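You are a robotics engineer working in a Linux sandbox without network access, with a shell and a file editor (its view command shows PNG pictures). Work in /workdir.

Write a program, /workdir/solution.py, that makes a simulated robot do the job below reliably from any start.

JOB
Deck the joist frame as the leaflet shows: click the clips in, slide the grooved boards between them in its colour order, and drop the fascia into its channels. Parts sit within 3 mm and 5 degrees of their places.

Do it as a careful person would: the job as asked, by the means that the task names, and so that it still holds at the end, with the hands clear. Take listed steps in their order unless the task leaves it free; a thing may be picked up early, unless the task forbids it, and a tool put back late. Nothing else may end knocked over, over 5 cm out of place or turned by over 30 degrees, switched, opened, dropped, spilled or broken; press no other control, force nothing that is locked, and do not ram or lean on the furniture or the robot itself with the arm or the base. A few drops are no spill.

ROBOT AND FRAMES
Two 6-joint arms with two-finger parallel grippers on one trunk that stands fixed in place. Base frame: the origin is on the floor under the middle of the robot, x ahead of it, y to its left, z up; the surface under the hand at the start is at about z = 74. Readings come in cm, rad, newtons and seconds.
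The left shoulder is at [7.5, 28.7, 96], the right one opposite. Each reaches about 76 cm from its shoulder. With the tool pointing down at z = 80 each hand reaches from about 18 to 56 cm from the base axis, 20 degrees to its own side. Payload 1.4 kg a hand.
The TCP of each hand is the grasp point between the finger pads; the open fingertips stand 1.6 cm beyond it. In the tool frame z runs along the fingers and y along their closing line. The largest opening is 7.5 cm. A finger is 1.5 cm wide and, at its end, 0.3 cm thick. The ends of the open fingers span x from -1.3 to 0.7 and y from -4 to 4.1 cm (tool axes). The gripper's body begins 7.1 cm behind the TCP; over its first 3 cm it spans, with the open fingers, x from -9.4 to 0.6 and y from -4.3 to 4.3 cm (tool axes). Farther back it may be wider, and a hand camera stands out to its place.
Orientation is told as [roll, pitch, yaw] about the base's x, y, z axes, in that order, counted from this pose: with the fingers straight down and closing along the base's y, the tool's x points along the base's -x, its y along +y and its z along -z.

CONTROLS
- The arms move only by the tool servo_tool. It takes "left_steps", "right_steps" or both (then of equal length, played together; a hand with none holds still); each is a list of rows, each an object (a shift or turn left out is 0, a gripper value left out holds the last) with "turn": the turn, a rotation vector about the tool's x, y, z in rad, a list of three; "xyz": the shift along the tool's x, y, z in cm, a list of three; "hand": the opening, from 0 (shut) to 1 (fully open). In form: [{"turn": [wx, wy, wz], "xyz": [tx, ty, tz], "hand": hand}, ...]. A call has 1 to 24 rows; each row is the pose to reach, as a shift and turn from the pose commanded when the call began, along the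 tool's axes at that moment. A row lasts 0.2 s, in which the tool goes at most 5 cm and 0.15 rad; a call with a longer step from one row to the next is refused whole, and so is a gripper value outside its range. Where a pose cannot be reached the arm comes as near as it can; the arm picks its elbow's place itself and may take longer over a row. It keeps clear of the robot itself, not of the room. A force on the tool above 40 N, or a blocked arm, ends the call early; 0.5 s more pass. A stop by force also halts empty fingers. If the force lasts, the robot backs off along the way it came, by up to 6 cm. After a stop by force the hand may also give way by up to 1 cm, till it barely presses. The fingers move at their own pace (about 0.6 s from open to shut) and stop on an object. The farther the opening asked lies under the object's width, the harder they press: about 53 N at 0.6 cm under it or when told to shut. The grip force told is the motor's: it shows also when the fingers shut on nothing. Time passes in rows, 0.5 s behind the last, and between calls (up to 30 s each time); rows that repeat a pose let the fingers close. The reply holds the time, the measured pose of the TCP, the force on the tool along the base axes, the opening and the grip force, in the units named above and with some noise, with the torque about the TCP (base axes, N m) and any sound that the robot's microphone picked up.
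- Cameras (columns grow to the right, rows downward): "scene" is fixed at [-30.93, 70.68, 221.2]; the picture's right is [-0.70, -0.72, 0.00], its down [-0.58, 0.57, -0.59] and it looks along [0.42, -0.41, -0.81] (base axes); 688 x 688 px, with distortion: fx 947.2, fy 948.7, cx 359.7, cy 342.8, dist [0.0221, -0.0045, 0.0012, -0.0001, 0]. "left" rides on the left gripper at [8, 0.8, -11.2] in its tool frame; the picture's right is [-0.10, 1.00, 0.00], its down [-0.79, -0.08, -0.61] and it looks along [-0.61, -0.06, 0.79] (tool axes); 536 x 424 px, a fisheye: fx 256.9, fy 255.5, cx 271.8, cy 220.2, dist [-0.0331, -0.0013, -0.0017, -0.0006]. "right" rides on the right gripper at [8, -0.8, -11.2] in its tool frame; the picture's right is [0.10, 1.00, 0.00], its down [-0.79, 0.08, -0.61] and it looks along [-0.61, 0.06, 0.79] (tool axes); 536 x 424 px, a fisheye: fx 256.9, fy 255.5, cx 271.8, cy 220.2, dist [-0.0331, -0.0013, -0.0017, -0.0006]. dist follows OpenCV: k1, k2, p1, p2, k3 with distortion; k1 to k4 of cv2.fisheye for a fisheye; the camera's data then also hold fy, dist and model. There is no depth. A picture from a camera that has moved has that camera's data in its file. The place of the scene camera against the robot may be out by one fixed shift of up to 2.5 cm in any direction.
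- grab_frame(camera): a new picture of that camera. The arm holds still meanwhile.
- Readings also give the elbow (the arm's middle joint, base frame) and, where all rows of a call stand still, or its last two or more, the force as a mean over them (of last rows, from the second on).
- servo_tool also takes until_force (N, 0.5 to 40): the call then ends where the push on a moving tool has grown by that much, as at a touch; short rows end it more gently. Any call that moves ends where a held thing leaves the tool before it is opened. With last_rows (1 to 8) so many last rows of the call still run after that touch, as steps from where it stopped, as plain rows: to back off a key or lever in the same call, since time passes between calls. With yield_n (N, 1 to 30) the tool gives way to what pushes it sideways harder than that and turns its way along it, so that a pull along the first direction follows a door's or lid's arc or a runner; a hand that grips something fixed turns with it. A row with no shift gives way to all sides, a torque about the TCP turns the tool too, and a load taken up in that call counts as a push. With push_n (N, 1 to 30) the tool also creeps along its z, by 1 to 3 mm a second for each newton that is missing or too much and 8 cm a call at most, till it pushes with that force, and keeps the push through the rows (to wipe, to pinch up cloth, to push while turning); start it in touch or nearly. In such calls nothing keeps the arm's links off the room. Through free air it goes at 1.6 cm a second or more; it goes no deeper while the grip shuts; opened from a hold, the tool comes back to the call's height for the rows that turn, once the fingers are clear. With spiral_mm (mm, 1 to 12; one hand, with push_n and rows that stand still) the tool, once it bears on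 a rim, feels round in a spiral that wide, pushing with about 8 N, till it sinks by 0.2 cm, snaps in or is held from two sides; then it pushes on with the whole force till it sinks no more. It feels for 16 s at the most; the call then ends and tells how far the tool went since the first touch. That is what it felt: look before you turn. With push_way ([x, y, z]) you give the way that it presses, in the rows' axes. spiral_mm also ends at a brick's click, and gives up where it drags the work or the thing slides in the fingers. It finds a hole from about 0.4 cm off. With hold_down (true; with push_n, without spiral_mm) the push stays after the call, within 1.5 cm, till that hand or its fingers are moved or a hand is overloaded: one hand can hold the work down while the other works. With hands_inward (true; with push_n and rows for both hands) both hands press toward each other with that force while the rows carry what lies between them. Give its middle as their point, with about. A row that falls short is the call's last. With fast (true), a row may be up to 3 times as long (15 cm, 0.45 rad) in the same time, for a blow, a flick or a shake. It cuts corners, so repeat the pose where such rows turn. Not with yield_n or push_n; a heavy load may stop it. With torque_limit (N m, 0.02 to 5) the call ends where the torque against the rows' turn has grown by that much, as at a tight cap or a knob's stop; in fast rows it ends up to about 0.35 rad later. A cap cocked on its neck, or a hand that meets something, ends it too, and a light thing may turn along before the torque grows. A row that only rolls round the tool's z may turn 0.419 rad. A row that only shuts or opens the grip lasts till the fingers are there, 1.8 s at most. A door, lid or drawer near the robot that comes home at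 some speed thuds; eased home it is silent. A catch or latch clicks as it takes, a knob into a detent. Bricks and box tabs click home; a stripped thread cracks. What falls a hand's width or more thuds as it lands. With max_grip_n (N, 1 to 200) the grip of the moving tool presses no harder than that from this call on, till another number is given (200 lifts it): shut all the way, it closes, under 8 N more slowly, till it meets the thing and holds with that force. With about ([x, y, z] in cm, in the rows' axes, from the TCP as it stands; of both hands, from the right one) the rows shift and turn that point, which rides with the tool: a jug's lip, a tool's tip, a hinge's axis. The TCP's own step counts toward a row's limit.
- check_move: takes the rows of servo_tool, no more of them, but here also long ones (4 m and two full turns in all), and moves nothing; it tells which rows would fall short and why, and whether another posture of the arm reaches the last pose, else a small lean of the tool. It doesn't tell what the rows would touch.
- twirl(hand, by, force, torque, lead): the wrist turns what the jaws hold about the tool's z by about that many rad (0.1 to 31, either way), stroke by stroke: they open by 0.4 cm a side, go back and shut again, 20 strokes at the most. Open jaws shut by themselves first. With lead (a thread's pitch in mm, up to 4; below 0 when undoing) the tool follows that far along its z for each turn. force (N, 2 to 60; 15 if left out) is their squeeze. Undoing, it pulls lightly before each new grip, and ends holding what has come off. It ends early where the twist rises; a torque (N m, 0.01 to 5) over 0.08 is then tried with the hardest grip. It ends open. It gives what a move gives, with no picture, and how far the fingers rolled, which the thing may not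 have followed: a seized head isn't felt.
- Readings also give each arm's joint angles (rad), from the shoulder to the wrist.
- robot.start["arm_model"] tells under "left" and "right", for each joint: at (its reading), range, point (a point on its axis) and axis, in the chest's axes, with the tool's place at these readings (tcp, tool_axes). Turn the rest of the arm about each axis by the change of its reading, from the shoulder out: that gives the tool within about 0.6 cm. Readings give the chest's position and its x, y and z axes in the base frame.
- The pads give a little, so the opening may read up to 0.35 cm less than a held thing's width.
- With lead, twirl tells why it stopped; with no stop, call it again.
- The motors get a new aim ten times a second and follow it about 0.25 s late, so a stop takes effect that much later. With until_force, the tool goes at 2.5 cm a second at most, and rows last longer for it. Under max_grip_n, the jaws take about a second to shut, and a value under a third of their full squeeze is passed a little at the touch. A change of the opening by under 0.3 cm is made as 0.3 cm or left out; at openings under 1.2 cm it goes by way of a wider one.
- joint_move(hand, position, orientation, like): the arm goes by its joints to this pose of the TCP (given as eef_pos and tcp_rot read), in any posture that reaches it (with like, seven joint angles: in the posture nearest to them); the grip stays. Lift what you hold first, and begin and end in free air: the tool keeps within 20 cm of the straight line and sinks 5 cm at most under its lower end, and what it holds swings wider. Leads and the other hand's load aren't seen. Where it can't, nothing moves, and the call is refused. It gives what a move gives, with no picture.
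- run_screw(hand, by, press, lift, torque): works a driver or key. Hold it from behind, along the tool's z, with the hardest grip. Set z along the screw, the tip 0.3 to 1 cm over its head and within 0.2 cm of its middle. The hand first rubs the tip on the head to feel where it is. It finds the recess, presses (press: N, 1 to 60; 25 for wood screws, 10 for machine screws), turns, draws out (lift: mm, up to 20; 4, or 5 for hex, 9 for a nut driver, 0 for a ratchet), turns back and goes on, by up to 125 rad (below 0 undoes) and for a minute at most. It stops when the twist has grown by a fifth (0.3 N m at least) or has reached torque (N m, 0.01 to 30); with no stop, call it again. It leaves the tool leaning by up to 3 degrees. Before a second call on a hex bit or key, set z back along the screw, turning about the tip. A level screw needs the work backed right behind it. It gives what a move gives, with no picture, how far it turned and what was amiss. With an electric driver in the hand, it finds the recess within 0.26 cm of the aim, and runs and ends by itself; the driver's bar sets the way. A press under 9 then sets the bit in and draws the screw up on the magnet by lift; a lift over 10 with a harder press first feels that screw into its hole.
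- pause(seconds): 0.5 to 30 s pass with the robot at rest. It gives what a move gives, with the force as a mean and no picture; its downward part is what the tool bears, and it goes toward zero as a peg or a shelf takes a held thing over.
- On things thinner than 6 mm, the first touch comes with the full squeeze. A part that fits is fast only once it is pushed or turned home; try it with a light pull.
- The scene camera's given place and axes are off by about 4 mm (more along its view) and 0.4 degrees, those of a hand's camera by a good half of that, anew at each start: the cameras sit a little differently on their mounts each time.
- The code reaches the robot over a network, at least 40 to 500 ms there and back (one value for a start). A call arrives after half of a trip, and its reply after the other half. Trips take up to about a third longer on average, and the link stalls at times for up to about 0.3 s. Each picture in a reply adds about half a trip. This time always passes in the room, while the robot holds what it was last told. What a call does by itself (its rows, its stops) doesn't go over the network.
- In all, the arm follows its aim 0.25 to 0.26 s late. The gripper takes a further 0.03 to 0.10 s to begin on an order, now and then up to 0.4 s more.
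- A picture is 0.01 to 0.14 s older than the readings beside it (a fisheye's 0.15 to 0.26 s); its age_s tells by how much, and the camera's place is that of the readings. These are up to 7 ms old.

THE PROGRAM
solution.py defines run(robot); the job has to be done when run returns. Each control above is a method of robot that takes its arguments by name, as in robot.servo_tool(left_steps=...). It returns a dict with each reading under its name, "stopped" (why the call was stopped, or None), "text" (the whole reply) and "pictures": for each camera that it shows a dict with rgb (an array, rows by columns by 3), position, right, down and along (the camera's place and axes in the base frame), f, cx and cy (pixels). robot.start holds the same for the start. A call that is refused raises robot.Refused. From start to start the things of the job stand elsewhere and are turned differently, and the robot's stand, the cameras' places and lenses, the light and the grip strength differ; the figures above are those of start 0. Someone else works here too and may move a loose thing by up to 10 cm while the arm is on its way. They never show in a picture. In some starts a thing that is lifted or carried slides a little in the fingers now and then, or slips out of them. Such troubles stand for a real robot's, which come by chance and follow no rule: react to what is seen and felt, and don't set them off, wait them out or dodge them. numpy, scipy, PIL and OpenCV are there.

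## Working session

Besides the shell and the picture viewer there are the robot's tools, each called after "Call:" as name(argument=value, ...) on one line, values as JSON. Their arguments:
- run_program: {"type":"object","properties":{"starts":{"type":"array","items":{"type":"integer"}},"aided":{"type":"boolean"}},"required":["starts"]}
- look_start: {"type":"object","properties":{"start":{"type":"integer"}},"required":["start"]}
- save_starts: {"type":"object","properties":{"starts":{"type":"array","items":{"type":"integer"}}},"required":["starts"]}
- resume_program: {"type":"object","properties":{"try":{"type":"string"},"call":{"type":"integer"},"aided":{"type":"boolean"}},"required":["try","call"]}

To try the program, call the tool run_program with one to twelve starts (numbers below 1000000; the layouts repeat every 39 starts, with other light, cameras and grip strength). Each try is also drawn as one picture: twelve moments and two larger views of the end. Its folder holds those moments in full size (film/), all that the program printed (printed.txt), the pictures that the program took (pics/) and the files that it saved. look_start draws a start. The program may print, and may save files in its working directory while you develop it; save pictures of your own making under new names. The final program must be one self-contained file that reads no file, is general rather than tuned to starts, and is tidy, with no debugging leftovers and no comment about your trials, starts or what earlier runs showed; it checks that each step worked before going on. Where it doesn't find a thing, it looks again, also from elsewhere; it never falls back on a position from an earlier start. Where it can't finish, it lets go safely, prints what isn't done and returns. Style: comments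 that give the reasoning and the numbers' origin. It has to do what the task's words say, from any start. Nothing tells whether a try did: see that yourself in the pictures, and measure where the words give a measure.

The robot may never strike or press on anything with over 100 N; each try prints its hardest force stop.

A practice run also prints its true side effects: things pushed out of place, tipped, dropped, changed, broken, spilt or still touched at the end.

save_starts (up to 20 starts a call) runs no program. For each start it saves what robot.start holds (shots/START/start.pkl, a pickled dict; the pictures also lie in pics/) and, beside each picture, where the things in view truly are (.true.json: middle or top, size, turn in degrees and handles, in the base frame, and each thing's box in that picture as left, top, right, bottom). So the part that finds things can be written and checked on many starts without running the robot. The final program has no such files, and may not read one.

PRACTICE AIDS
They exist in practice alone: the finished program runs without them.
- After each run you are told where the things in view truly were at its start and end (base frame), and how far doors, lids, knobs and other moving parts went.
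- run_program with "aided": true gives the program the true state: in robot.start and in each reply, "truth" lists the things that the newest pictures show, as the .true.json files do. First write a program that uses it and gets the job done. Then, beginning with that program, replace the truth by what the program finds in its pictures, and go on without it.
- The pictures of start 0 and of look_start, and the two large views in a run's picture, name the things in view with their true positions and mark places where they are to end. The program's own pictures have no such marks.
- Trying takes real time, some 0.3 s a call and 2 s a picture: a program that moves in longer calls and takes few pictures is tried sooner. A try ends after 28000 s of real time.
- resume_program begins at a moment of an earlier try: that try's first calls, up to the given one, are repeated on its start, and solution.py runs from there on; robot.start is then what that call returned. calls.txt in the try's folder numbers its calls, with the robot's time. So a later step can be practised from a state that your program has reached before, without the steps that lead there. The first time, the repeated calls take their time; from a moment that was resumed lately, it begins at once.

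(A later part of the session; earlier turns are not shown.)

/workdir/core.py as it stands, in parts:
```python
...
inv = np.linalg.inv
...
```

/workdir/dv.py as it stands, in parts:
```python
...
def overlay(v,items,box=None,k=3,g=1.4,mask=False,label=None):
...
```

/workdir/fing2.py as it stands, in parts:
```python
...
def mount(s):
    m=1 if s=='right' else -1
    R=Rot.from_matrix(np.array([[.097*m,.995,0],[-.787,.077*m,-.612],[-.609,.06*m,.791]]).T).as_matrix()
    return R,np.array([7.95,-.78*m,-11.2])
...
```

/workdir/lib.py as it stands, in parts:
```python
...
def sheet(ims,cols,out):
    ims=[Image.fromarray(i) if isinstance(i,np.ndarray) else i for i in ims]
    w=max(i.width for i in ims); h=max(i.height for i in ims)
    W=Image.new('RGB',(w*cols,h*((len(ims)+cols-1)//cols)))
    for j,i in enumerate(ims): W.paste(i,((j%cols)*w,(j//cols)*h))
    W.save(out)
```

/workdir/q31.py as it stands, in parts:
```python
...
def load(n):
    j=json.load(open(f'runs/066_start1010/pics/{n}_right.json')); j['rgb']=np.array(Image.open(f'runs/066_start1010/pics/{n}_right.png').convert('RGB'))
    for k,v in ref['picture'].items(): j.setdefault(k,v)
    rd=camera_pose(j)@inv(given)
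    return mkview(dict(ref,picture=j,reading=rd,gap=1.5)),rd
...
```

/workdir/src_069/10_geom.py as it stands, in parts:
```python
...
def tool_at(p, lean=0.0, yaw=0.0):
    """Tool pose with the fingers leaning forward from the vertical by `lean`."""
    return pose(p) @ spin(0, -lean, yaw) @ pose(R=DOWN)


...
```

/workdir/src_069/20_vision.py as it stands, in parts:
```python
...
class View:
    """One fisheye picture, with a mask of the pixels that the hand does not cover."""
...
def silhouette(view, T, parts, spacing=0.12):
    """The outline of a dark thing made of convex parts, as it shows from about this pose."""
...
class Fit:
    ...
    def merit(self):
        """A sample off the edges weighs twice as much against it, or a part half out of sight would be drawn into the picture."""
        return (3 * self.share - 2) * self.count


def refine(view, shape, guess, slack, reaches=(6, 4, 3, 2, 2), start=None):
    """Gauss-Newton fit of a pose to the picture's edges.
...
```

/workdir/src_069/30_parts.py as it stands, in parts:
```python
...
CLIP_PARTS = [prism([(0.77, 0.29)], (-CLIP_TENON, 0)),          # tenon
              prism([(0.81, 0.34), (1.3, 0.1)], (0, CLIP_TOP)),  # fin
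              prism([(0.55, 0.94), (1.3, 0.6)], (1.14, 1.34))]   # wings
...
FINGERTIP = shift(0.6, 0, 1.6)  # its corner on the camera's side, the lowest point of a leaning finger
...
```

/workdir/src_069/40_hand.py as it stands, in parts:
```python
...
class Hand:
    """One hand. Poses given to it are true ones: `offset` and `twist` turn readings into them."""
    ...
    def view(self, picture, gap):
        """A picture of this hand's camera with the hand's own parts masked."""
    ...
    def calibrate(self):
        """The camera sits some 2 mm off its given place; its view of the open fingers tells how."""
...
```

View /workdir/v/a.png

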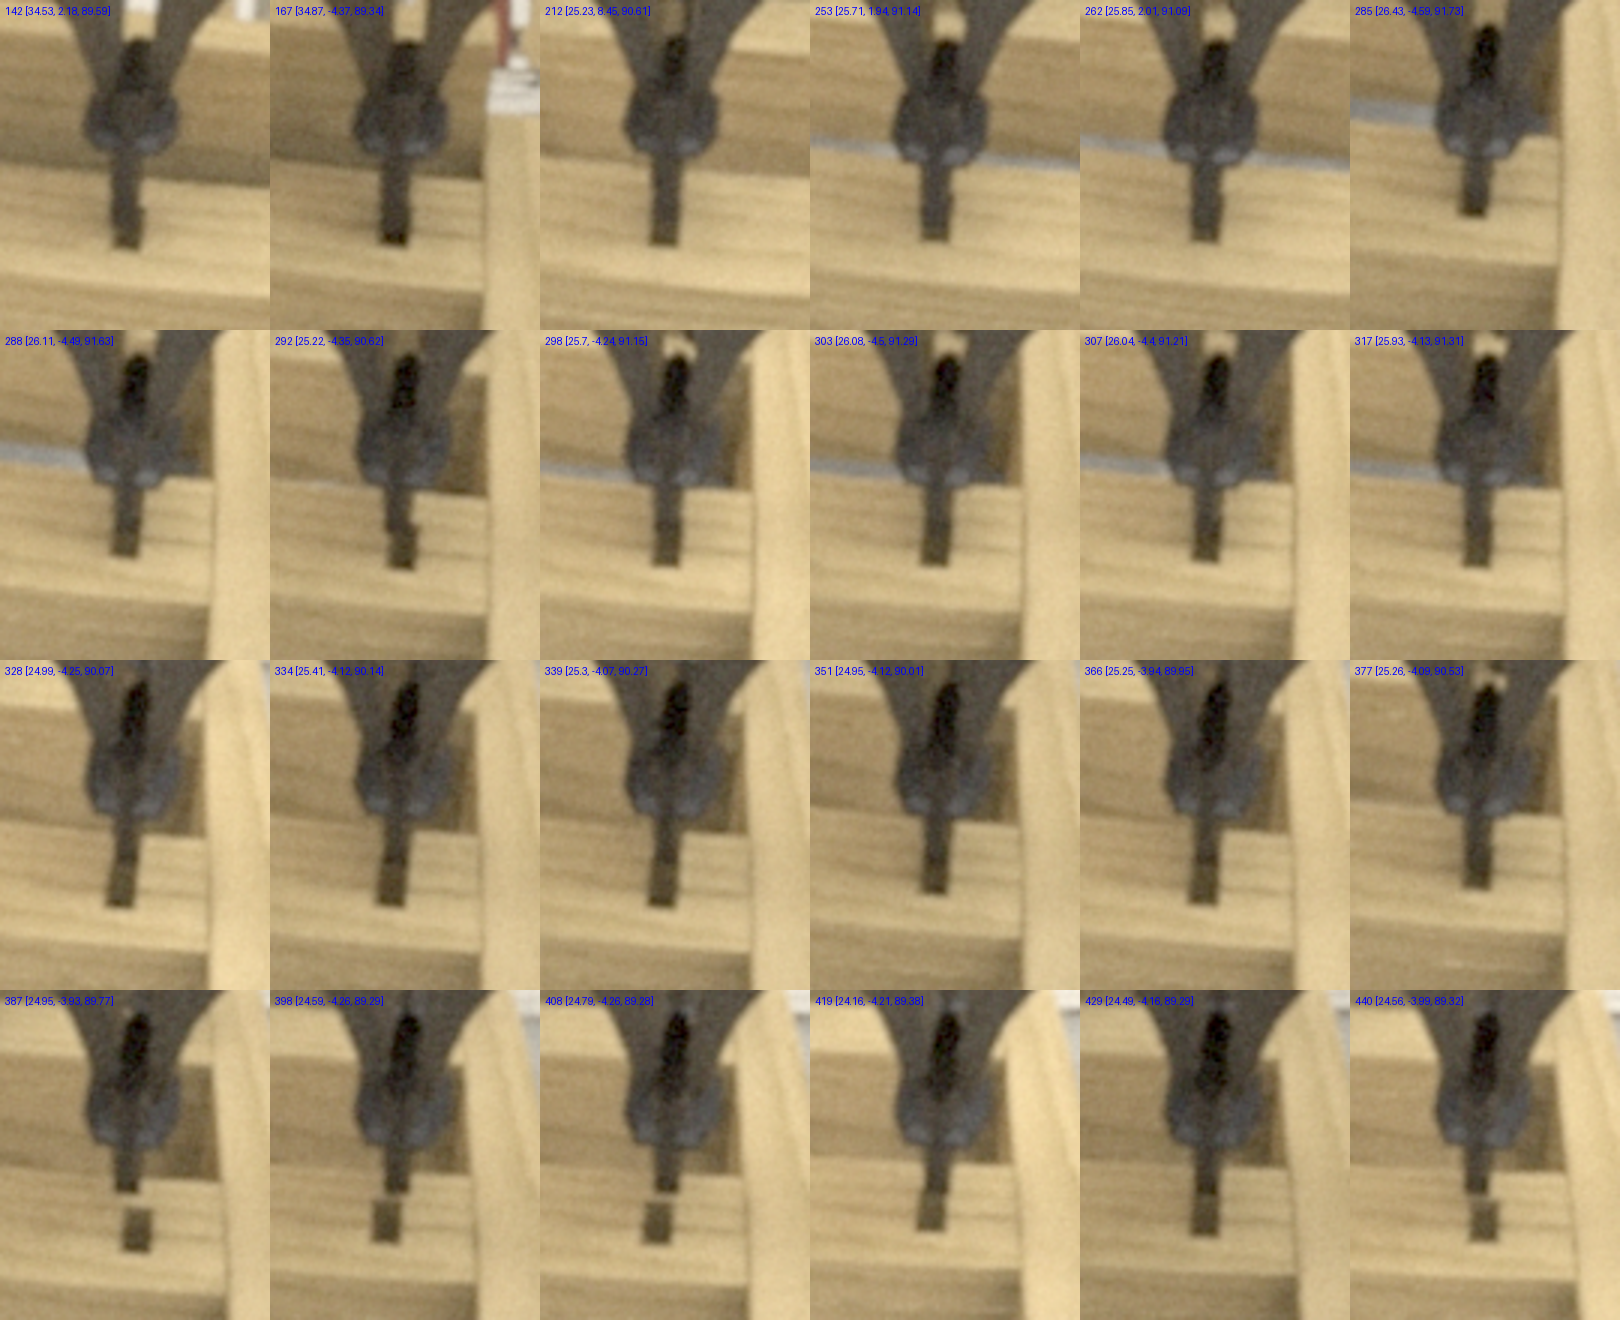

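```bash
cd /workdir && cat src/20_vision.py | sed -n '1,260p'
```

```text
# ---------------------------------------------------------------------------
# Seeing: the edges of a known shape are fitted to a hand camera's picture
# ---------------------------------------------------------------------------

# Colour mixes in which a thing's top face stands out from its sides and the table.
WOOD = (1.0, 0.0, -0.45)
LIGHT = (0.5, 0.35, 0.15)
RED = (1.2, -1.0, -0.2)
WARM = (1.5, 0.0, -1.2)  # the grey board is as bright as the table, but a sixth richer in red against blue
HUE_WEIGHTS = np.float32([1, 2, 2])  # for the three parts of a shade
MID = 128.0              # pictures are scaled so that the table has this value in all three colours

# The table within the arms' reach, in cells as wide as two pixels are from a lookout.
CELL = 0.4
GRID = np.stack(np.meshgrid(np.arange(10, 85, CELL), np.arange(-58, 66, CELL), indexing='ij'), -1)


class View:
    """One fisheye picture, with a mask of the pixels that the hand does not cover."""

    def __init__(self, picture, table_colour):
        self.rgb = picture['rgb']
        self.colour = cv2.GaussianBlur(self.rgb * np.float32(MID / table_colour), (0, 0), 0.7)
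        self.focal = np.array([picture['f'], picture['fy']])
        self.centre = np.array([picture['cx'], picture['cy']])
        self.dist = np.array(picture['dist'], float)
        self.free = np.zeros(self.rgb.shape[:2], np.uint8)
        # The lens draws a disc of about one focal length in radius.
        cv2.circle(self.free, tuple(int(c) for c in self.centre), int(0.99 * picture['f']), 1, -1)
        self.free[:3] = self.free[-3:] = 0
        self.blocks = []  # (pose before the camera, boxes) of other things that may stand in the way

    def bend(self, angle):
        a2, k = angle * angle, self.dist
        return 1 + a2 * (k[0] + a2 * (k[1] + a2 * (k[2] + a2 * k[3])))

    def project(self, points):
        r = np.hypot(points[..., 0], points[..., 1]) + 1e-9
        angle = np.minimum(np.arctan2(r, points[..., 2]), 1.6)
        return points[..., :2] * (angle * self.bend(angle) / r)[..., None] * self.focal + self.centre

    def rays(self, pixels):
        xy = (np.asarray(pixels, float) - self.centre) / self.focal
        r = norm(xy, axis=-1, keepdims=True) + 1e-9
        angle = r
        for _ in range(6):
            angle = r / self.bend(angle)
        return np.concatenate([xy * np.sin(angle) / r, np.cos(angle)], axis=-1)

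    def cover(self, points, margin=4):
        """Mask the convex outline of these points (camera frame) and a margin in pixels."""
        pairs = (points[:, None] + points[None]).reshape(-1, 3) / 2  # straight edges bulge in a fisheye
        hull = cv2.convexHull(self.project(pairs).astype(np.int32))
        cv2.fillConvexPoly(self.free, hull, 0)
        cv2.polylines(self.free, [hull], True, 0, 2 * margin + 1)

    def sees(self, pixels):
        return sample(self.free, pixels, cv2.INTER_NEAREST) > 0

    def shows(self, points):
        """Which of these points (camera frame) are in sight."""
        seen = self.sees(self.project(points))
        for T, boxes in self.blocks:
            seen &= ~behind(apply(inv(T), points), inv(T)[:3, 3], boxes)
        return seen

    def mix(self, tint):
        return self.colour @ np.float32(tint)

    def from_above(self, image, camera, height):
        """The image laid onto GRID at this height, and which cells are in sight."""
        pixels = self.project(apply(inv(camera), np.dstack([GRID, np.full(GRID.shape[:2], height)])))
        return sample(image, pixels), self.sees(pixels)


def shade(colours):
    """Logs of green, red/green and green/blue, all 0 for the table."""
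    red, green, blue = np.moveaxis(np.log(np.maximum(colours, 2) / MID), -1, 0)
    return np.stack([green, red - green, green - blue], -1)


def sample(image, pixels, how=cv2.INTER_LINEAR):
    flat = np.asarray(pixels, np.float32).reshape(-1, 2)
    n = len(flat)
    grid = np.resize(flat, (n // 1000 + 1, 1000, 2))  # remap takes no side over 32767
    values = cv2.remap(image, grid, None, how).reshape((-1,) + image.shape[2:])[:n]
    return values.reshape(np.shape(pixels)[:-1] + image.shape[2:])


class Shape:
    """Sample points on a rigid thing's edges, and the boxes that can hide them.

    An edge is (start, end, bright, count); `bright` points from the edge into
    the side that looks brighter in `tint`.
    """

    def __init__(self, edges, tint, solids=()):
        points, along, bright = [], [], []
        for a, b, side, count in edges:
            a, b = np.array(a, float), np.array(b, float)
            for t in (np.arange(count) + 0.5) / count:
                points.append(a + t * (b - a))
                along.append((b - a) / norm(b - a))
                bright.append(side)
        self.points, self.along, self.bright = np.array(points), np.array(along), np.array(bright, float)
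        self.tint, self.solids = tint, list(solids)
        self.tints = np.tile(tint, (len(points), 1))  # per sample, for edges that show in another mix

    def only(self, keep):
        self.points, self.along, self.bright, self.tints = (a[keep] for a in (self.points, self.along, self.bright, self.tints))
        return self

    def outline(self, view, T):
        """Pixels of the samples, their normals towards the bright side, and which are in sight."""
        pixels = view.project(apply(T, self.points))
        along = view.project(apply(T, self.points + 0.02 * self.along)) - pixels
        normals = along[:, ::-1] * [-1, 1] / (norm(along, axis=1, keepdims=True) + 1e-9)
        side = view.project(apply(T, self.points + 0.02 * self.bright)) - pixels
        normals *= np.sign((normals * side).sum(1, keepdims=True) + 1e-12)
        return pixels, normals, view.shows(apply(T, self.points)) & ~behind(self.points, inv(T)[:3, 3], self.solids)


def silhouette(view, T, parts, spacing=0.12):
    """The outline of a dark thing made of convex parts, as it shows from about this pose."""
    flats = [view.project(apply(T, part)).astype(np.float32) for part in parts]
    hulls = [cv2.convexHull(flat, returnPoints=False).ravel() for flat in flats]
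    eye, edges = inv(T)[:3, 3], []
    for part, hull in zip(parts, hulls):
        for a, b in zip(part[hull], part[np.roll(hull, 1)]):
            out = np.cross(b - a, a - eye)
            out *= np.sign(out @ (a - part.mean(0))) / norm(out)
            # Blur rounds the corners, so the last millimetre at either end is left out.
            length = norm(np.cross(b - a, a - eye)) / norm(a - eye)
            if length > 0.25:
                trim = (b - a) * 0.08 / length
                edges.append((a + trim, b - trim, out, max(1, round((length - 0.16) / spacing))))
    shape = Shape(edges, LIGHT)
    outside = view.project(apply(T, shape.points + 0.08 * shape.bright))
    keep = [all(cv2.pointPolygonTest(flat[hull], tuple(pixel), False) < 0 for flat, hull in zip(flats, hulls))
            for pixel in outside]
    return shape.only(keep)


def behind(points, eye, boxes):
    """Which points are hidden from the eye by one of the boxes (shrunk so their own edges show)."""
    way = eye - points
    way[np.abs(way) < 1e-9] = 1e-9
    hidden = np.zeros(len(points), bool)
    for box in boxes:
        low, high = np.array(box, float).T
        a, b = (low + 0.03 - points) / way, (high - 0.03 - points) / way
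        enter, leave = np.minimum(a, b).max(1), np.maximum(a, b).min(1)
        hidden |= (leave > np.maximum(enter, 0)) & (enter < 1)
    return hidden


def edge_offsets(image, tints, pixels, normals, reach, weak=0.06):
    """Offset in pixels along each normal to the clearest dark-to-bright step, and whether there is one."""
    steps = np.arange(-reach - 1.5, reach + 1.51, 0.5)
    across = normals[:, ::-1] * [-1.2, 1.2]
    lines = pixels[:, None] + steps[None, :, None] * normals[:, None]
    colours = sum(sample(image, lines + k * across[:, None], cv2.INTER_CUBIC) for k in (-1, 0, 1)) / 3
    profile = (colours * tints[:, None]).sum(2)
    rise, steps = profile[:, 4:] - profile[:, :-4], steps[2:-2]
    mid = rise[:, 1:-1]
    peaks = (mid >= rise[:, :-2]) & (mid >= rise[:, 2:]) & (mid > weak * (np.abs(profile[:, 3:-3]) + 25))
    merit = np.where(peaks, np.sqrt(np.abs(mid)) * np.exp(-0.5 * (steps[1:-1] / reach) ** 2), 0)
    rows, k = np.arange(len(pixels)), merit.argmax(1) + 1
    a, b, c = rise[rows, k - 1], rise[rows, k], rise[rows, k + 1]
    return steps[k] + 0.25 * (a - c) / np.minimum(a - 2 * b + c, -1e-6), merit.max(1) > 0


def nudged(T, step):
    return T @ pose(step[:3], turned(step[3:]))


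class Fit:
    """A shape's pose in the camera frame; `share` of the `count` samples in sight lie on an edge."""

    def __init__(self, T, share, count):
        self.T, self.share, self.count = T, share, count

    def hits(self):
        return self.share * self.count

    def merit(self):
        """A sample off the edges weighs twice as much against it, or a part half out of sight would be drawn into the picture."""
        return (3 * self.share - 2) * self.count


def refine(view, shape, guess, slack, reaches=(6, 4, 3, 2, 2), start=None):
    """Gauss-Newton fit of a pose to the picture's edges.

    `slack` holds the expected errors of the guess along (cm) and about
    (degrees) the shape's own axes; they settle what the edges leave open.
    """
    prior = 1 / np.r_[slack[:3], np.radians(slack[3:])] ** 2
    T = guess if start is None else start
    for reach in reaches:
        pixels, normals, seen = shape.outline(view, T)
        offsets, found = edge_offsets(view.colour, shape.tints, pixels, normals, reach)
        slope = np.stack([((view.project(apply(T, shape.points + 0.01 * axis)) - pixels) * normals).sum(1) / 0.01
                          for axis in np.eye(3)], 1)
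        J = np.hstack([slope, np.cross(shape.points, slope)])
        drift = inv(guess) @ T
        drift = np.r_[drift[:3, 3], rotvec(drift)]
        step = np.zeros(6)
        for scale in (reach, reach / 2, reach / 4, reach / 4):
            # Edges are good to about 0.5 px; far outliers count next to nothing.
            weight = (seen & found) / (1 + ((offsets - J @ step) / scale) ** 2) ** 2 / 0.5 ** 2
            step = np.linalg.solve(J.T @ (weight[:, None] * J) + np.diag(prior), J.T @ (weight * offsets) - prior * drift)
        T = nudged(T, step)
    hits = seen & found & (np.abs(offsets - J @ step) < 0.9)
    return Fit(T, hits.sum() / max(seen.sum(), 1), int(seen.sum()))


def search(view, shape, guess, slack, radius=24, starts=1):
    """Like refine, but first slides the outline over the picture by up to `radius` pixels.

    Further starts are drawn from the slack, for guesses that are off in scale or turn too.
    """
    tints, kinds = np.unique(shape.tints, axis=0, return_inverse=True)
    images = [cv2.GaussianBlur(view.mix(tint), (0, 0), 1.5) for tint in tints]
    slopes = [np.dstack(np.gradient(image)[::-1]) / (np.abs(image)[..., None] + 25) * view.free[..., None] for image in images]
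    span = np.arange(-radius, radius + 1, 2.0)
    slides = np.stack(np.meshgrid(span, span), -1).reshape(-1, 2)
    draws = np.random.default_rng(0).normal(size=(starts, 6)) * np.r_[slack[:3], np.radians(slack[3:])]
    draws[0] = 0
    fits = []
    for draw in draws:
        T = nudged(guess, draw)
        pixels, normals, seen = shape.outline(view, T)
        if seen.sum() < 8:
            continue
        merit = 0
        for kind, slope in enumerate(slopes):
            own = seen & (kinds.ravel() == kind)
            merit += np.tanh((sample(slope, pixels[own] + slides[:, None]) * normals[own]).sum(2) / 0.04).sum(1)
        pixels = pixels[seen]
        slide = slides[np.argmax(merit * (1 - 0.1 * (slides ** 2).sum(1) / radius ** 2))]
        before, after = view.rays(pixels.mean(0)), view.rays(pixels.mean(0) + slide)
        T = pose((after - before) * norm(apply(T, shape.points[seen].mean(0)))) @ T
        fits.append(refine(view, shape, guess, slack, (8, 6, 4, 3, 2, 2), T))
    return max(fits, key=Fit.hits, default=Fit(guess, 0.0, 0))


def box_outline(thing, T):
    """The edges of a box-shaped thing that show when it stands like this before the camera."""
    size, groove = thing.size, thing.groove
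    half, axes, edges = np.array(size) / 2 - thing.inset, np.eye(3), []
    middle = -size[2] / 2 * axes[2]
    eye = inv(T)[:3, 3] - middle
    for a, b, c in ((0, 1, 2), (0, 2, 1), (1, 2, 0)):
        for sa, sb in ((1, 1), (1, -1), (-1, 1), (-1, -1)):
            spot, run = sa * half[a] * axes[a] + sb * half[b] * axes[b], (half[c] - 0.15) * axes[c]
            way = eye - spot
            # How wide the two faces look (rad; below 0 when turned away). One of under 4 px blurs into its edge.
            widths = np.array([sa * way[a] * size[b], sb * way[b] * size[a]]) / (way @ way)
            if widths.max() > 0 and not 0 < widths.min() < 0.015:
                inward = np.cross(run, way) / norm(np.cross(run, way))
```

```bash
cd /workdir && cat src/30_parts.py; cat src/10_geom.py | head -70
```

```text
# ---------------------------------------------------------------------------
# The kit's measures, taken from pictures of it from several sides
# ---------------------------------------------------------------------------

TABLE = 74.0
# Frame axes: origin on the joists' top amid the eight slots, x towards the back stop, y to the left.
FRAME_HEIGHT = 5.0
JOIST_X, JOIST_HALF = 5.0, 1.91
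SLOT_YS = (9.6, 3.2, -3.2, -9.6)
SLOT_HALF = (0.8, 0.3)
RAIL_IN, RAIL_OUT, RAIL_FRONT, RAIL_BACK = 11.52, 13.67, -8.55, 10.45
STOP_X, STOP_TOP = 8.55, 2.9
CHANNEL_FRONT, CHANNEL_TOP = -10.65, -1.0
FRAME_BOXES = [((CHANNEL_FRONT, RAIL_BACK), (-RAIL_OUT, RAIL_OUT), (-FRAME_HEIGHT, 0)),
               ((-8.5, RAIL_BACK), (-RAIL_IN, RAIL_IN), (0, STOP_TOP))]
FRAME_SOLIDS = [((x - JOIST_HALF, x + JOIST_HALF), (-RAIL_IN, RAIL_IN), (-FRAME_HEIGHT, 0)) for x in (-JOIST_X, JOIST_X)] + \
               [((RAIL_FRONT, RAIL_BACK), y, (-FRAME_HEIGHT, 0)) for y in ((-RAIL_OUT, -RAIL_IN), (RAIL_IN, RAIL_OUT))] + \
               [((STOP_X, RAIL_BACK), (-RAIL_IN, RAIL_IN), (-FRAME_HEIGHT, STOP_TOP))]
CHANNEL_BOXES = [((CHANNEL_FRONT, RAIL_FRONT), y, (-FRAME_HEIGHT, CHANNEL_TOP)) for y in ((-RAIL_OUT, -RAIL_IN), (RAIL_IN, RAIL_OUT))]
LEAFLET_BOX = ((17, 35), (-34, 16), (-FRAME_HEIGHT, 22))  # it stands behind the frame and leans away
# The robot's own platform and shoulders, in base axes, with the margin that it keeps from them.
ROBOT_BOXES = [((-15, 16), (-45.5, 45.5), (TABLE, 90))] + [((0, 10.5), (y - 4.5, y + 4.5), (90, 104)) for y in (-30, 30)]
BOARD, GROOVE = (17.0, 5.6, 2.5), (-1.57, -0.82)  # the grooves' heights count from the board's top
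STANDING, FALLEN = (25.6, 1.6, 7.5), (25.6, 7.5, 1.6)  # the fascia's size either way
HOME = 0.15  # a board counts as home this near the back stop: half of what the job allows
# Holder axes: origin amid its top, x along the clips' fins.
HOLDER_SEATS = [(x, y) for x in (-2.5, 2.5) for y in (5.7, 1.9, -1.9, -5.7)]
# Clip axes: origin where the fin stands on the wood, x along the fin.
CLIP_TOP, CLIP_TENON = 2.45, 1.2
CLIP_BOX = ((-1.3, 1.3), (-0.95, 0.95), (-CLIP_TENON, CLIP_TOP))


def prism(plan, heights):
    """Corners of an upright prism whose plan is mirrored about x and y."""
    return np.array([(a * x, b * y, z) for x, y in plan for a in (1, -1) for b in (1, -1) for z in heights])


CLIP_PARTS = [prism([(0.77, 0.29)], (-CLIP_TENON, 0)),          # tenon
              prism([(0.81, 0.34), (1.3, 0.1)], (0, CLIP_TOP)),  # fin
              prism([(0.55, 0.94), (1.3, 0.6)], (1.14, 1.34))]   # wings


def clip_solids(x, y, z=0.0):
    """Boxes round a standing clip's fin and wings, with 1.5 mm to spare."""
    return [((x - 1.45, x + 1.45), (y - 0.45, y + 0.45), (z - 0.2, z + CLIP_TOP + 0.15)),
            ((x - 1.45, x + 1.45), (y - 1.1, y + 1.1), (z + 0.95, z + 1.55))]


def laid_box(lane, short, spare=0.0):
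    """The box round a board that lies in a lane, this far short of the back stop."""
    return grown(((STOP_X - short - BOARD[0], STOP_X - short), (lane - BOARD[1] / 2, lane + BOARD[1] / 2), (0, BOARD[2])), spare)


def frame_shape(extra_solids=(), extra_edges=()):
    edges = list(extra_edges)
    for x in (-JOIST_X, JOIST_X):
        for s in (-1, 1):
            edges.append(((x + s * JOIST_HALF, -RAIL_IN, 0), (x + s * JOIST_HALF, RAIL_IN, 0), (-s, 0, 0), 30))
            for y in SLOT_YS:
                dx, dy = s * SLOT_HALF[0], s * SLOT_HALF[1]
                edges.append(((x - 0.6, y + dy, 0), (x + 0.6, y + dy, 0), (0, s, 0), 4))
                edges.append(((x + dx, y - 0.1, 0), (x + dx, y + 0.1, 0), (s, 0, 0), 1))
    for s in (-1, 1):
        inner, outer = s * RAIL_IN, s * RAIL_OUT
        edges += [((RAIL_FRONT, outer, 0), (RAIL_BACK, outer, 0), (0, -s, 0), 30),
                  ((-3, inner, 0), (3, inner, 0), (0, s, 0), 10),
                  ((RAIL_FRONT, inner, 0), (-7, inner, 0), (0, s, 0), 3),
                  ((RAIL_FRONT, inner, 0), (RAIL_FRONT, outer, 0), (1, 0, 0), 5),
                  ((STOP_X, inner, STOP_TOP), (RAIL_BACK, inner, STOP_TOP), (0, -s, 0), 3)]
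    edges.append(((STOP_X, -RAIL_IN, STOP_TOP), (STOP_X, RAIL_IN, STOP_TOP), (1, 0, 0), 24))
    return Shape(edges, WOOD, FRAME_SOLIDS + list(extra_solids))


def blackness(colours):
    """1 for the clips' colour, which has under half of the table's brightness and none of the wood's hue."""
    green, red, _ = np.moveaxis(shade(colours), -1, 0)
    return np.clip((-0.45 - green) / 0.3, 0, 1) * (red < 0.35)


class Thing:
    """A loose box on the table. Its axes start amid its top; `T` is where it was last seen.

    `colour` is the shade of its top, and `spread` how far its hue may stray from that. Its edges show `inset`
    inside their places: they are slightly rounded, and blur eats into a dark thing.
    """

    def __init__(self, name, size, tint, colour, spread=0.12, inset=0.03):
        self.name, self.size, self.tint, self.colour = name, size, tint, np.array(colour)
        self.spread, self.inset = spread, inset
        self.groove = GROOVE if size == BOARD else ()
        self.seats = []  # where clips stand on it
        self.T = None

    @property
    def box(self):
        length, width, height = self.size
        return (-length / 2, length / 2), (-width / 2, width / 2), (-height, 0)

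    @property
    def height(self):
        return TABLE + self.size[2]

    @property
    def solids(self):
        return [box for seat in self.seats for box in clip_solids(*seat)]

    def rest_at(self, T):
        self.T = shift(*T[:2, 3], self.height) @ spin(yaw=heading(T))

    def shape(self, seen=None):
        """The top's edges. Given its pose before the camera, those over a side in sight go by brightness."""
        edges, half = [], np.array([self.size[0] / 2, self.size[1] / 2, 0])
        for axis in (0, 1):
            run = half * np.eye(3)[1 - axis]
            for out in (np.eye(3)[axis], -np.eye(3)[axis]):
                edges.append((half * out - run, half * out + run, -out, max(6, int(3 * self.size[1 - axis]))))
        shape = Shape(edges, self.tint, self.solids)
        if seen is not None:
            ways = inv(seen)[:3, 3] - shape.points
            # The side's height as an angle; 0.008 rad are two pixels.
            shape.tints[self.size[2] * (ways * -shape.bright).sum(1) / (ways ** 2).sum(1) > 0.008] = LIGHT
        return shape

    def likeness(self, colours):
        # The arms' shadows can halve the brightness, but leave the hue alone.
        own = np.exp(-0.5 * norm((shade(colours) - self.colour) / (0.6, self.spread, self.spread), axis=-1) ** 2)
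        return np.maximum(own, blackness(colours)) if self.seats else own

    def cues(self):
        """Colours to expect: its own on its top, and black amid each clip."""
        points = self.shape().points
        cues = [(self.likeness, np.vstack([0.4 * points, 0.8 * points]))]
        return cues + [(blackness, np.array([(x, y, CLIP_TOP / 2) for x, y in self.seats]))] * bool(self.seats)

    def shows(self, view, fit):
        """Whether a fit has most of the outline in sight, on edges and round the right colours."""
        ratings = []
        for rate, spots in self.cues():
            spots = apply(fit.T, spots)
            pixels = view.project(spots[view.shows(spots)])
            ratings.append(np.quantile(rate(sample(view.colour, pixels)), 0.7) if len(pixels) else 0)
        print(f'   {self.name} {fit.share:.2f}/{fit.count} like', np.array(ratings))  #DBG
        return fit.count > 0.55 * len(self.shape().points) and fit.share > 0.75 and min(ratings) > 0.3


# Outline of the open right gripper as its camera sees it (tool axes; the left one is its mirror
# image): per finger the pad's far edge and the outer edge, each from the tip back.
FINGER_OUTLINES = {
    -1: ([(0.26, -3.78, 1.79), (-1.15, -3.75, 1.04), (-4.47, -3.92, -2.98)],
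         [(0.58, -4.02, 1.59), (0.60, -4.50, -1.19), (0.52, -6.12, -4.90), (0.35, -6.27, -6.10)]),
    1: ([(0.33, 3.82, 1.73), (-0.75, 3.74, 1.39), (-5.04, 3.97, -3.61)],
        [(0.64, 4.01, 1.44), (0.64, 4.48, -1.20), (0.65, 6.28, -5.55)])}
FULL_GAP = 7.5
FINGERTIP = shift(0.6, 0, 1.6)  # its corner on the camera's side, the lowest point of a leaning finger
POINT = shift(0.26, 0, 1.79)    # that of an upright one


def finger_lines(mirror, gap):
    """Per finger: its side (+-1 along the tool's y) and both outlines at this opening."""
    for side, lines in FINGER_OUTLINES.items():
        closing = (0, side * (gap - FULL_GAP) / 2, 0)
        yield side * mirror, [(np.array(line) + closing) * (1, mirror, 1) for line in lines]


def hand_hull(mirror, gap):
    """Balls (centre in tool axes, radius) round the camera, its bracket, the wrist, the fingers and the body."""
    balls = [(8.8, -0.7 * mirror, -12.3, 2.0), (4, 0, -13, 1.0), (0, 0, -21, 4.5)]
    for s in (-1, 1):
        balls += [(x, s * (gap / 2 + r), z, r) for x, z, r in ((0, 1.3, 0.15), (0.2, -1.2, 0.4), (-2.6, -1.2, 0.4),
                                                               (0, -3.5, 0.8), (-0.6, -5.5, 1.2), (-6, -5.5, 1.2))]
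        balls.append((-8.4, s * 3.3, -8, 1.2))
    return np.array(balls)


def hand_boxes(gap):
    """Boxes (tool axes) round the fingers' ends, their roots, the body, the wrist and the camera."""
    tips, roots = gap / 2 + 0.9, gap / 2 + 2.6
    return [((-3.4, 0.9), (-tips, tips), (-1.3, 1.9)), ((-6.5, 0.9), (-roots, roots), (-7, -1.3)),
            ((-9.6, 2), (-5, 5), (-10.5, -6.5)), ((-6, 6), (-6, 6), (-28, -10.5)), ((0, 10.3), (-2.3, 2.3), (-14, -10.6))]


def finger_shape(mirror, gap):
    edges = []
    for side, lines in finger_lines(mirror, gap):
        for line, bright in zip(lines, (-side, side)):
            for a, b in zip(line, line[1:]):
                edges.append((a + 0.1 * (b - a), b - 0.1 * (b - a), (0, bright, 0), 8))
    return Shape(edges, LIGHT)


import contextlib
import functools
import heapq
import itertools
import re

import cv2
import numpy as np
from scipy.spatial.transform import Rotation
import pickle  #DBG
np.set_printoptions(linewidth=200, suppress=True, precision=2)  #DBG
LOG = []  #DBG
import warnings; warnings.simplefilter('ignore', UserWarning)  #DBG

# ---------------------------------------------------------------------------
# Poses: 4x4 matrices, lengths in cm, angles in degrees unless said otherwise
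# ---------------------------------------------------------------------------

inv = np.linalg.inv
norm = np.linalg.norm
UP = np.array([0.0, 0.0, 1.0])
DOWN = np.diag([-1.0, 1.0, -1.0])  # tool axes at roll = pitch = yaw = 0


class Setback(Exception):
    """A step did not work; the text says what was seen."""


class Slip(Setback):
    """A held thing has left the fingers."""


def pose(p=(0, 0, 0), R=None):
    T = np.eye(4)
    T[:3, 3] = p
    if R is not None:
        T[:3, :3] = R
    return T


def shift(x=0.0, y=0.0, z=0.0):
    return pose((x, y, z))


def spin(roll=0.0, pitch=0.0, yaw=0.0):
    return pose(R=Rotation.from_euler('xyz', [roll, pitch, yaw], degrees=True).as_matrix())


def tool_at(p, lean=0.0, yaw=0.0):
    """Tool pose with the fingers leaning forward from the vertical by `lean`."""
    return pose(p) @ spin(0, -lean, yaw) @ pose(R=DOWN)


def turned(rotvec):
    return Rotation.from_rotvec(rotvec).as_matrix()


def rotvec(R):
    return Rotation.from_matrix(R[:3, :3]).as_rotvec()


def apply(T, points):
    return np.asarray(points, float) @ T[:3, :3].T + T[:3, 3]


def between(A, B, part):
    return pose(A[:3, 3] + part * (B - A)[:3, 3], turned(part * rotvec(B[:3, :3] @ A[:3, :3].T)) @ A[:3, :3])


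def heading(T):
```

```bash
cd /workdir && cat > q40.py <<'E'
from dv import *
import json,sys,io,contextlib
run=sys.argv[1]; side=sys.argv[2]
def pic(i):
    f=f'runs/{run}/pics/{i:03d}_{side}.png'
    j=json.load(open(f[:-3]+'json')); j['rgb']=np.asarray(Image.open(f).convert('RGB'))
    return j
mirror=1 if side=='right' else -1
R=np.array([[0.10*mirror,1,0],[-0.79,0.08*mirror,-0.61],[-0.61,0.06*mirror,0.79]]).T
st=pickle.load(open('shots/0/start.pkl','rb')) if __import__('os').path.exists('shots/0/start.pkl') else None
class Rb: start=st
h=Hand(Rb,side)
p=pic(int(sys.argv[3]))
h.look=lambda masked=False: View(p,h.table_colour)
h.gap=7.5; h.calibrate()
ims=[]
for i in map(int,sys.argv[4:]):
    v=h.view(pic(i),0.6)
    fits=[]
    for lean in (10,20,30,40,50,60):
      for dx in (-0.35,0.1,-0.8):
        held=FINGERTIP@inv(tool_at((dx,0,1.5),lean))
        T=inv(h.mount)@held
        f=None
        for k in range(2):
            f=refine(v,silhouette(v,T if f is None else f.T,CLIP_PARTS),T,(0.4,0.03,0.4,0.5,10,0.5),(5,3,2,2),None if f is None else f.T)
        fits.append(f)
    fits.sort(key=lambda f:-f.merit())
    s=''
    for f in fits[:3]:
        held=h.mount@f.T
        tip=inv(held)@FINGERTIP
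        s+=f' | {f.share:.2f}/{f.count} tip {tip[:3,3]} lean {np.degrees(np.arctan2(tip[0,2],-tip[2,2])):.0f}'
    print(i,s)
    f=fits[0]
    ims.append(overlay(v,[(silhouette(v,f.T,CLIP_PARTS),f.T)],(226,109,316,219),4,1.7,label=i))
sheet(ims,min(5,len(ims)),'v/a.png')
E
python3 q40.py 071_start1034 right 7 136 158 203 249 279 281 292 387 398 440
```

```text
calib right 0.9861111111111112 72 [  7.8   -0.66 -11.38] [-37.75  -0.13  84.34]
136  | 0.98/46 tip [-0.62 -0.02  1.71] lean 29 | 0.98/46 tip [-0.54 -0.02  1.66] lean 28 | 0.98/46 tip [-0.7  -0.02  1.77] lean 29
158  | 0.98/49 tip [-0.5  -0.04  1.72] lean 30 | 0.98/48 tip [-0.58 -0.04  1.77] lean 31 | 0.98/48 tip [-0.53 -0.04  1.74] lean 31
203  | 0.98/43 tip [-0.69 -0.02  1.84] lean 24 | 0.98/43 tip [-0.65 -0.02  1.8 ] lean 24 | 0.98/43 tip [-0.62 -0.01  1.77] lean 24
249  | 1.00/43 tip [-0.39 -0.03  1.84] lean 21 | 1.00/43 tip [-0.35 -0.03  1.79] lean 21 | 1.00/43 tip [-0.37 -0.03  1.81] lean 21
279  | 0.75/40 tip [-0.33 -0.01  1.77] lean 7 | 0.72/36 tip [-0.32 -0.01  1.76] lean 7 | 0.70/37 tip [-0.26  0.    1.67] lean 7
281  | 1.00/42 tip [-0.52 -0.    1.67] lean 20 | 1.00/41 tip [-0.49  0.    1.65] lean 20 | 1.00/41 tip [-0.47  0.    1.63] lean 20
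292  | 0.89/38 tip [-0.46 -0.    1.65] lean 11 | 0.89/38 tip [-0.42 -0.    1.58] lean 11 | 0.57/40 tip [-0.87 -0.01  1.52] lean 22
387  | 0.95/39 tip [-0.38 -0.01  1.5 ] lean 12 | 0.95/39 tip [-0.44 -0.01  1.58] lean 12 | 0.92/36 tip [-0.45 -0.01  1.6 ] lean 12
398  | 0.95/38 tip [-0.59 -0.03  1.81] lean 12 | 0.95/38 tip [-0.6  -0.03  1.82] lean 12 | 0.95/37 tip [-0.56 -0.03  1.77] lean 11
440  | 0.94/36 tip [-0.52 -0.02  1.69] lean 12 | 0.92/38 tip [-0.62 -0.03  1.82] lean 12 | 0.92/38 tip [-0.61 -0.03  1.81] lean 12
```

View /workdir/v/a.png

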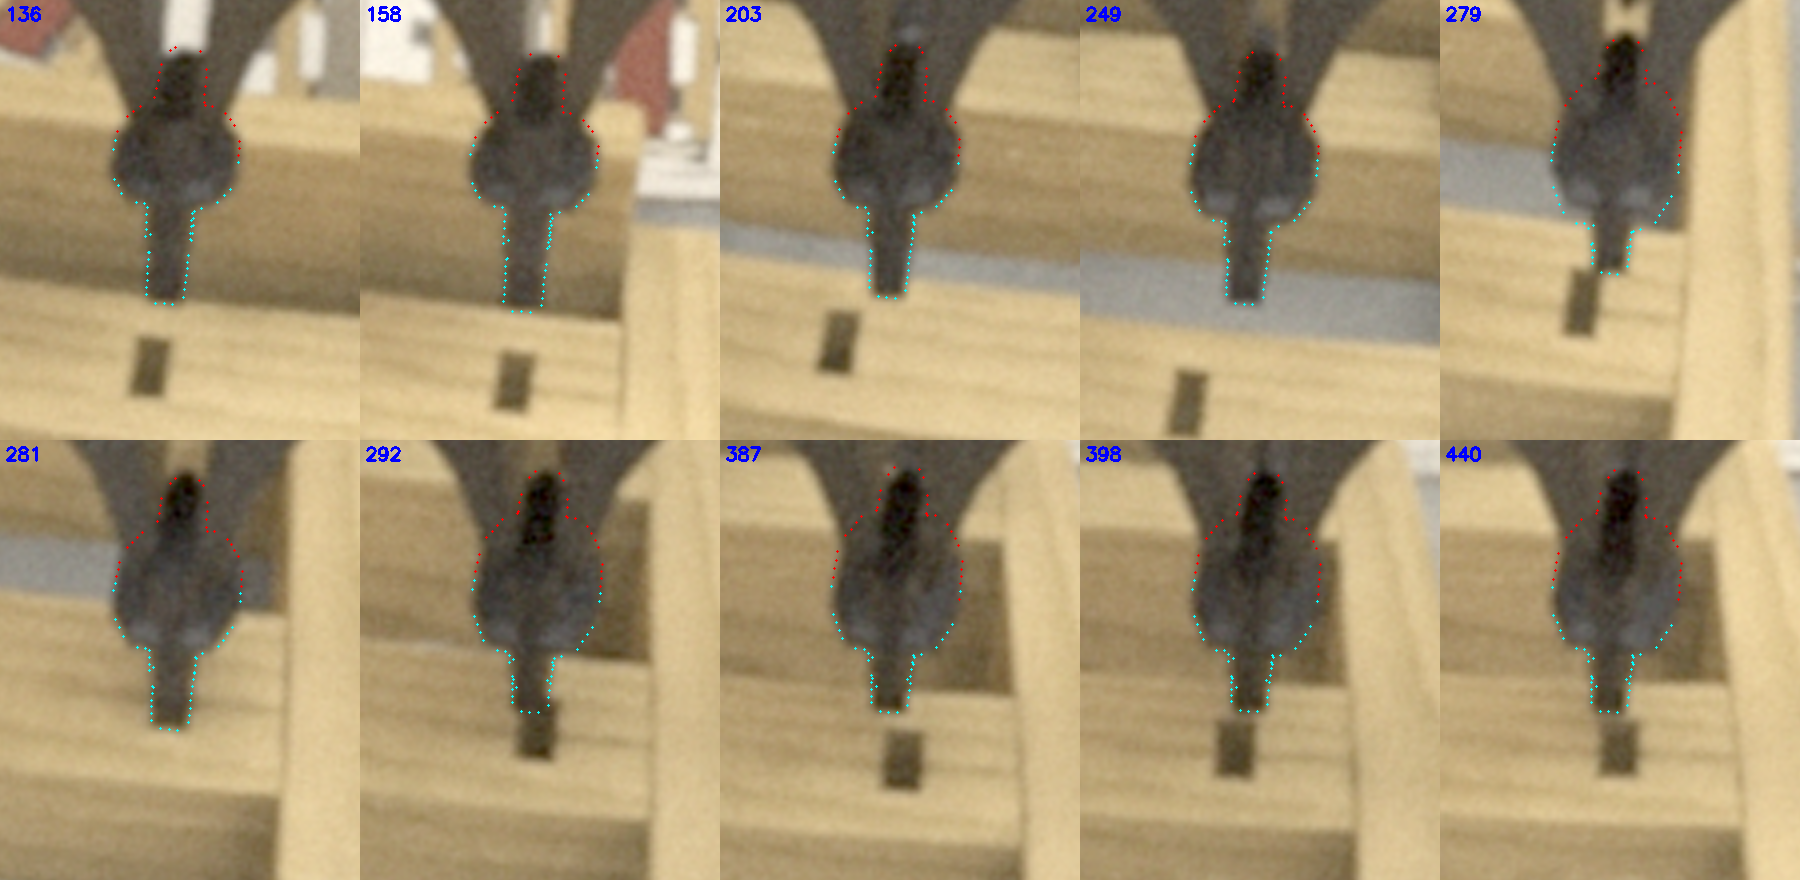

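```bash
cd /workdir && cat q32.py; ls -d runs/06[89]* runs/07* | tr '\n' ' '; cat build.sh final.sh x8.py; cat src/89_dev.py
```

```text
from dv import *
import sys,re
run=sys.argv[1]
L=getlog(run); tr=open(f'runs/{run}/trace.txt').read().split('\n')
fx,fy=float(sys.argv[2]),float(sys.argv[3])
for n,line in enumerate(tr):
    m=re.match(r'\s+pic (\d+) ',line)
    if m and 'clip at' in tr[n+3]:
        i=int(m[1])
        if i>int(sys.argv[4]): break
        t=L[i]['truth']
        clips=[c for c in t if 'deck clip' in c['name'] and c['centre'][2]>80.2]
        if clips:
            c=np.array(clips[0]['centre'])-(fx,fy,79+0.625)
            s=min(SLOTS,key=lambda s:norm(c[:2]-s))
            print(i,s,'true',c-(*s,0),tr[n+3][:32],tr[n+2][:20],tr[n+1][:16])
runs/068_start264 runs/068_start265 runs/068_start266 runs/068_start267 runs/068_start268 runs/068_start269 runs/068_start270 runs/068_start271 runs/069_start271 runs/069_start272 runs/069_start273 runs/069_start274 runs/069_start275 runs/069_start276 runs/069_start277 runs/069_start278 runs/069_start279 runs/069_start280 runs/069_start281 runs/069_start282 runs/070_start1012 runs/070_start1013 runs/070_start1014 runs/070_start1015 runs/070_start1016 runs/070_start1017 runs/070_start1018 runs/070_start1019 runs/070_start1020 runs/070_start1021 runs/070_start1022 runs/070_start1023 runs/071_start1024 runs/071_start1025 runs/071_start1026 runs/071_start1027 runs/071_start1028 runs/071_start1029 runs/071_start1030 runs/071_start1031 runs/071_start1032 runs/071_start1033 runs/071_start1034 runs/071_start1035 #!/bin/bash
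# usage: build.sh [experiment.py]   (debug build)
cd /workdir; cat src/[0-9]*.py > core.py; cp core.py solution.py
if [ -n "$1" ]; then cat $1 >> solution.py; fi
python -c "import ast;ast.parse(open('solution.py').read())"
python lint.py core.py
#!/bin/bash
# the deliverable: no debug lines
cd /workdir; python - <<'P'
import glob,re,ast
s=''.join(open(f).read() for f in sorted(glob.glob('src/[0-9]*.py')))
s=''.join(l for l in s.splitlines(True) if not l.rstrip().endswith('#DBG'))
s=re.sub(r'\n{4,}','\n\n\n',s).rstrip()+'\n'
ast.parse(s); open('solution.py','w').write(s); print(s.count('\n'),'lines')
P
python lint.py solution.py full
def run(robot): dev_run(robot,work)
import glob, io, os, sys, time, traceback  #DBG
class Counter:  #DBG
    def __init__(s, robot): s.robot, s.n, s.start, s.t, s.marks, s.truth = robot, 0, robot.start, 0, [], None  #DBG
    def __getattr__(s, name):  #DBG
        if name == 'Refused': return s.robot.Refused  #DBG
        def call(**k):  #DBG
            s.n += 1; r = getattr(s.robot, name)(**k); s.last = name; s.t = r.get('time_s', s.t); s.truth = r.get('truth', s.truth); return r  #DBG
        return call  #DBG
class Pk(pickle.Pickler):  #DBG
    def persistent_id(s, o): return 'robot' if isinstance(o, Counter) else ('cls:' + o.__name__ if isinstance(o, type) and globals().get(o.__name__) is o and o.__name__ not in ('Rotation',) else None)  #DBG
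def mark(room, label=''):  #DBG
    c = room.left.robot  #DBG
    if c.last != 'servo_tool': return  #DBG
    for h in room.hands: h.reply = {k: v for k, v in h.reply.items() if k != 'pictures'}  #DBG
    Pk(open(f'ck_{c.t:.1f}.pkl', 'wb')).dump((c.n, room)); print(f'MARK {label} call {c.n} t {c.t}')  #DBG
def load_room(path, c):  #DBG
    class U(pickle.Unpickler):  #DBG
        def persistent_load(s, p): return c if p == 'robot' else globals()[p[4:]]  #DBG
    return U(open(path, 'rb')).load()  #DBG
def dev_room(robot):  #DBG
    c = Counter(robot); t = robot.start['time_s']  #DBG
    if t == 0: return Room(c)  #DBG
    start = os.getcwd().split('_start')[-1]  #DBG
    c.n, room = load_room(sorted(glob.glob(f'/workdir/runs/*_start{start}/ck_{t:.1f}.pkl'))[-1], c)  #DBG
    class Fresh: start = pickle.load(open('/workdir/shots/4/start.pkl', 'rb'))  #DBG
    fresh = Room(Fresh)  #DBG
    for a, b in [(room, fresh)] + list(zip(room.hands, fresh.hands)) + list(zip(room.loose, fresh.loose)):  #DBG
        for k, v in vars(b).items(): vars(a).setdefault(k, v)  #DBG
    for h in room.hands: h.note(robot.start)  #DBG
    return room  #DBG
def dev_run(robot, job):  #DBG
    out = sys.stdout; sys.stdout = open('trace.txt', 'w', buffering=1); t0 = time.time()  #DBG
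    try: job(dev_room(robot))  #DBG
    except Exception: traceback.print_exc(file=sys.stdout); print(traceback.format_exc()[-600:], file=out)  #DBG
    finally:  #DBG
        sys.stdout = out; pickle.dump(LOG, open('log.pkl', 'wb'))  #DBG
        print(''.join(l for l in open('trace.txt') if l.startswith('!')), f'{len(LOG)} pics {time.time() - t0:.0f}s')  #DBG
```

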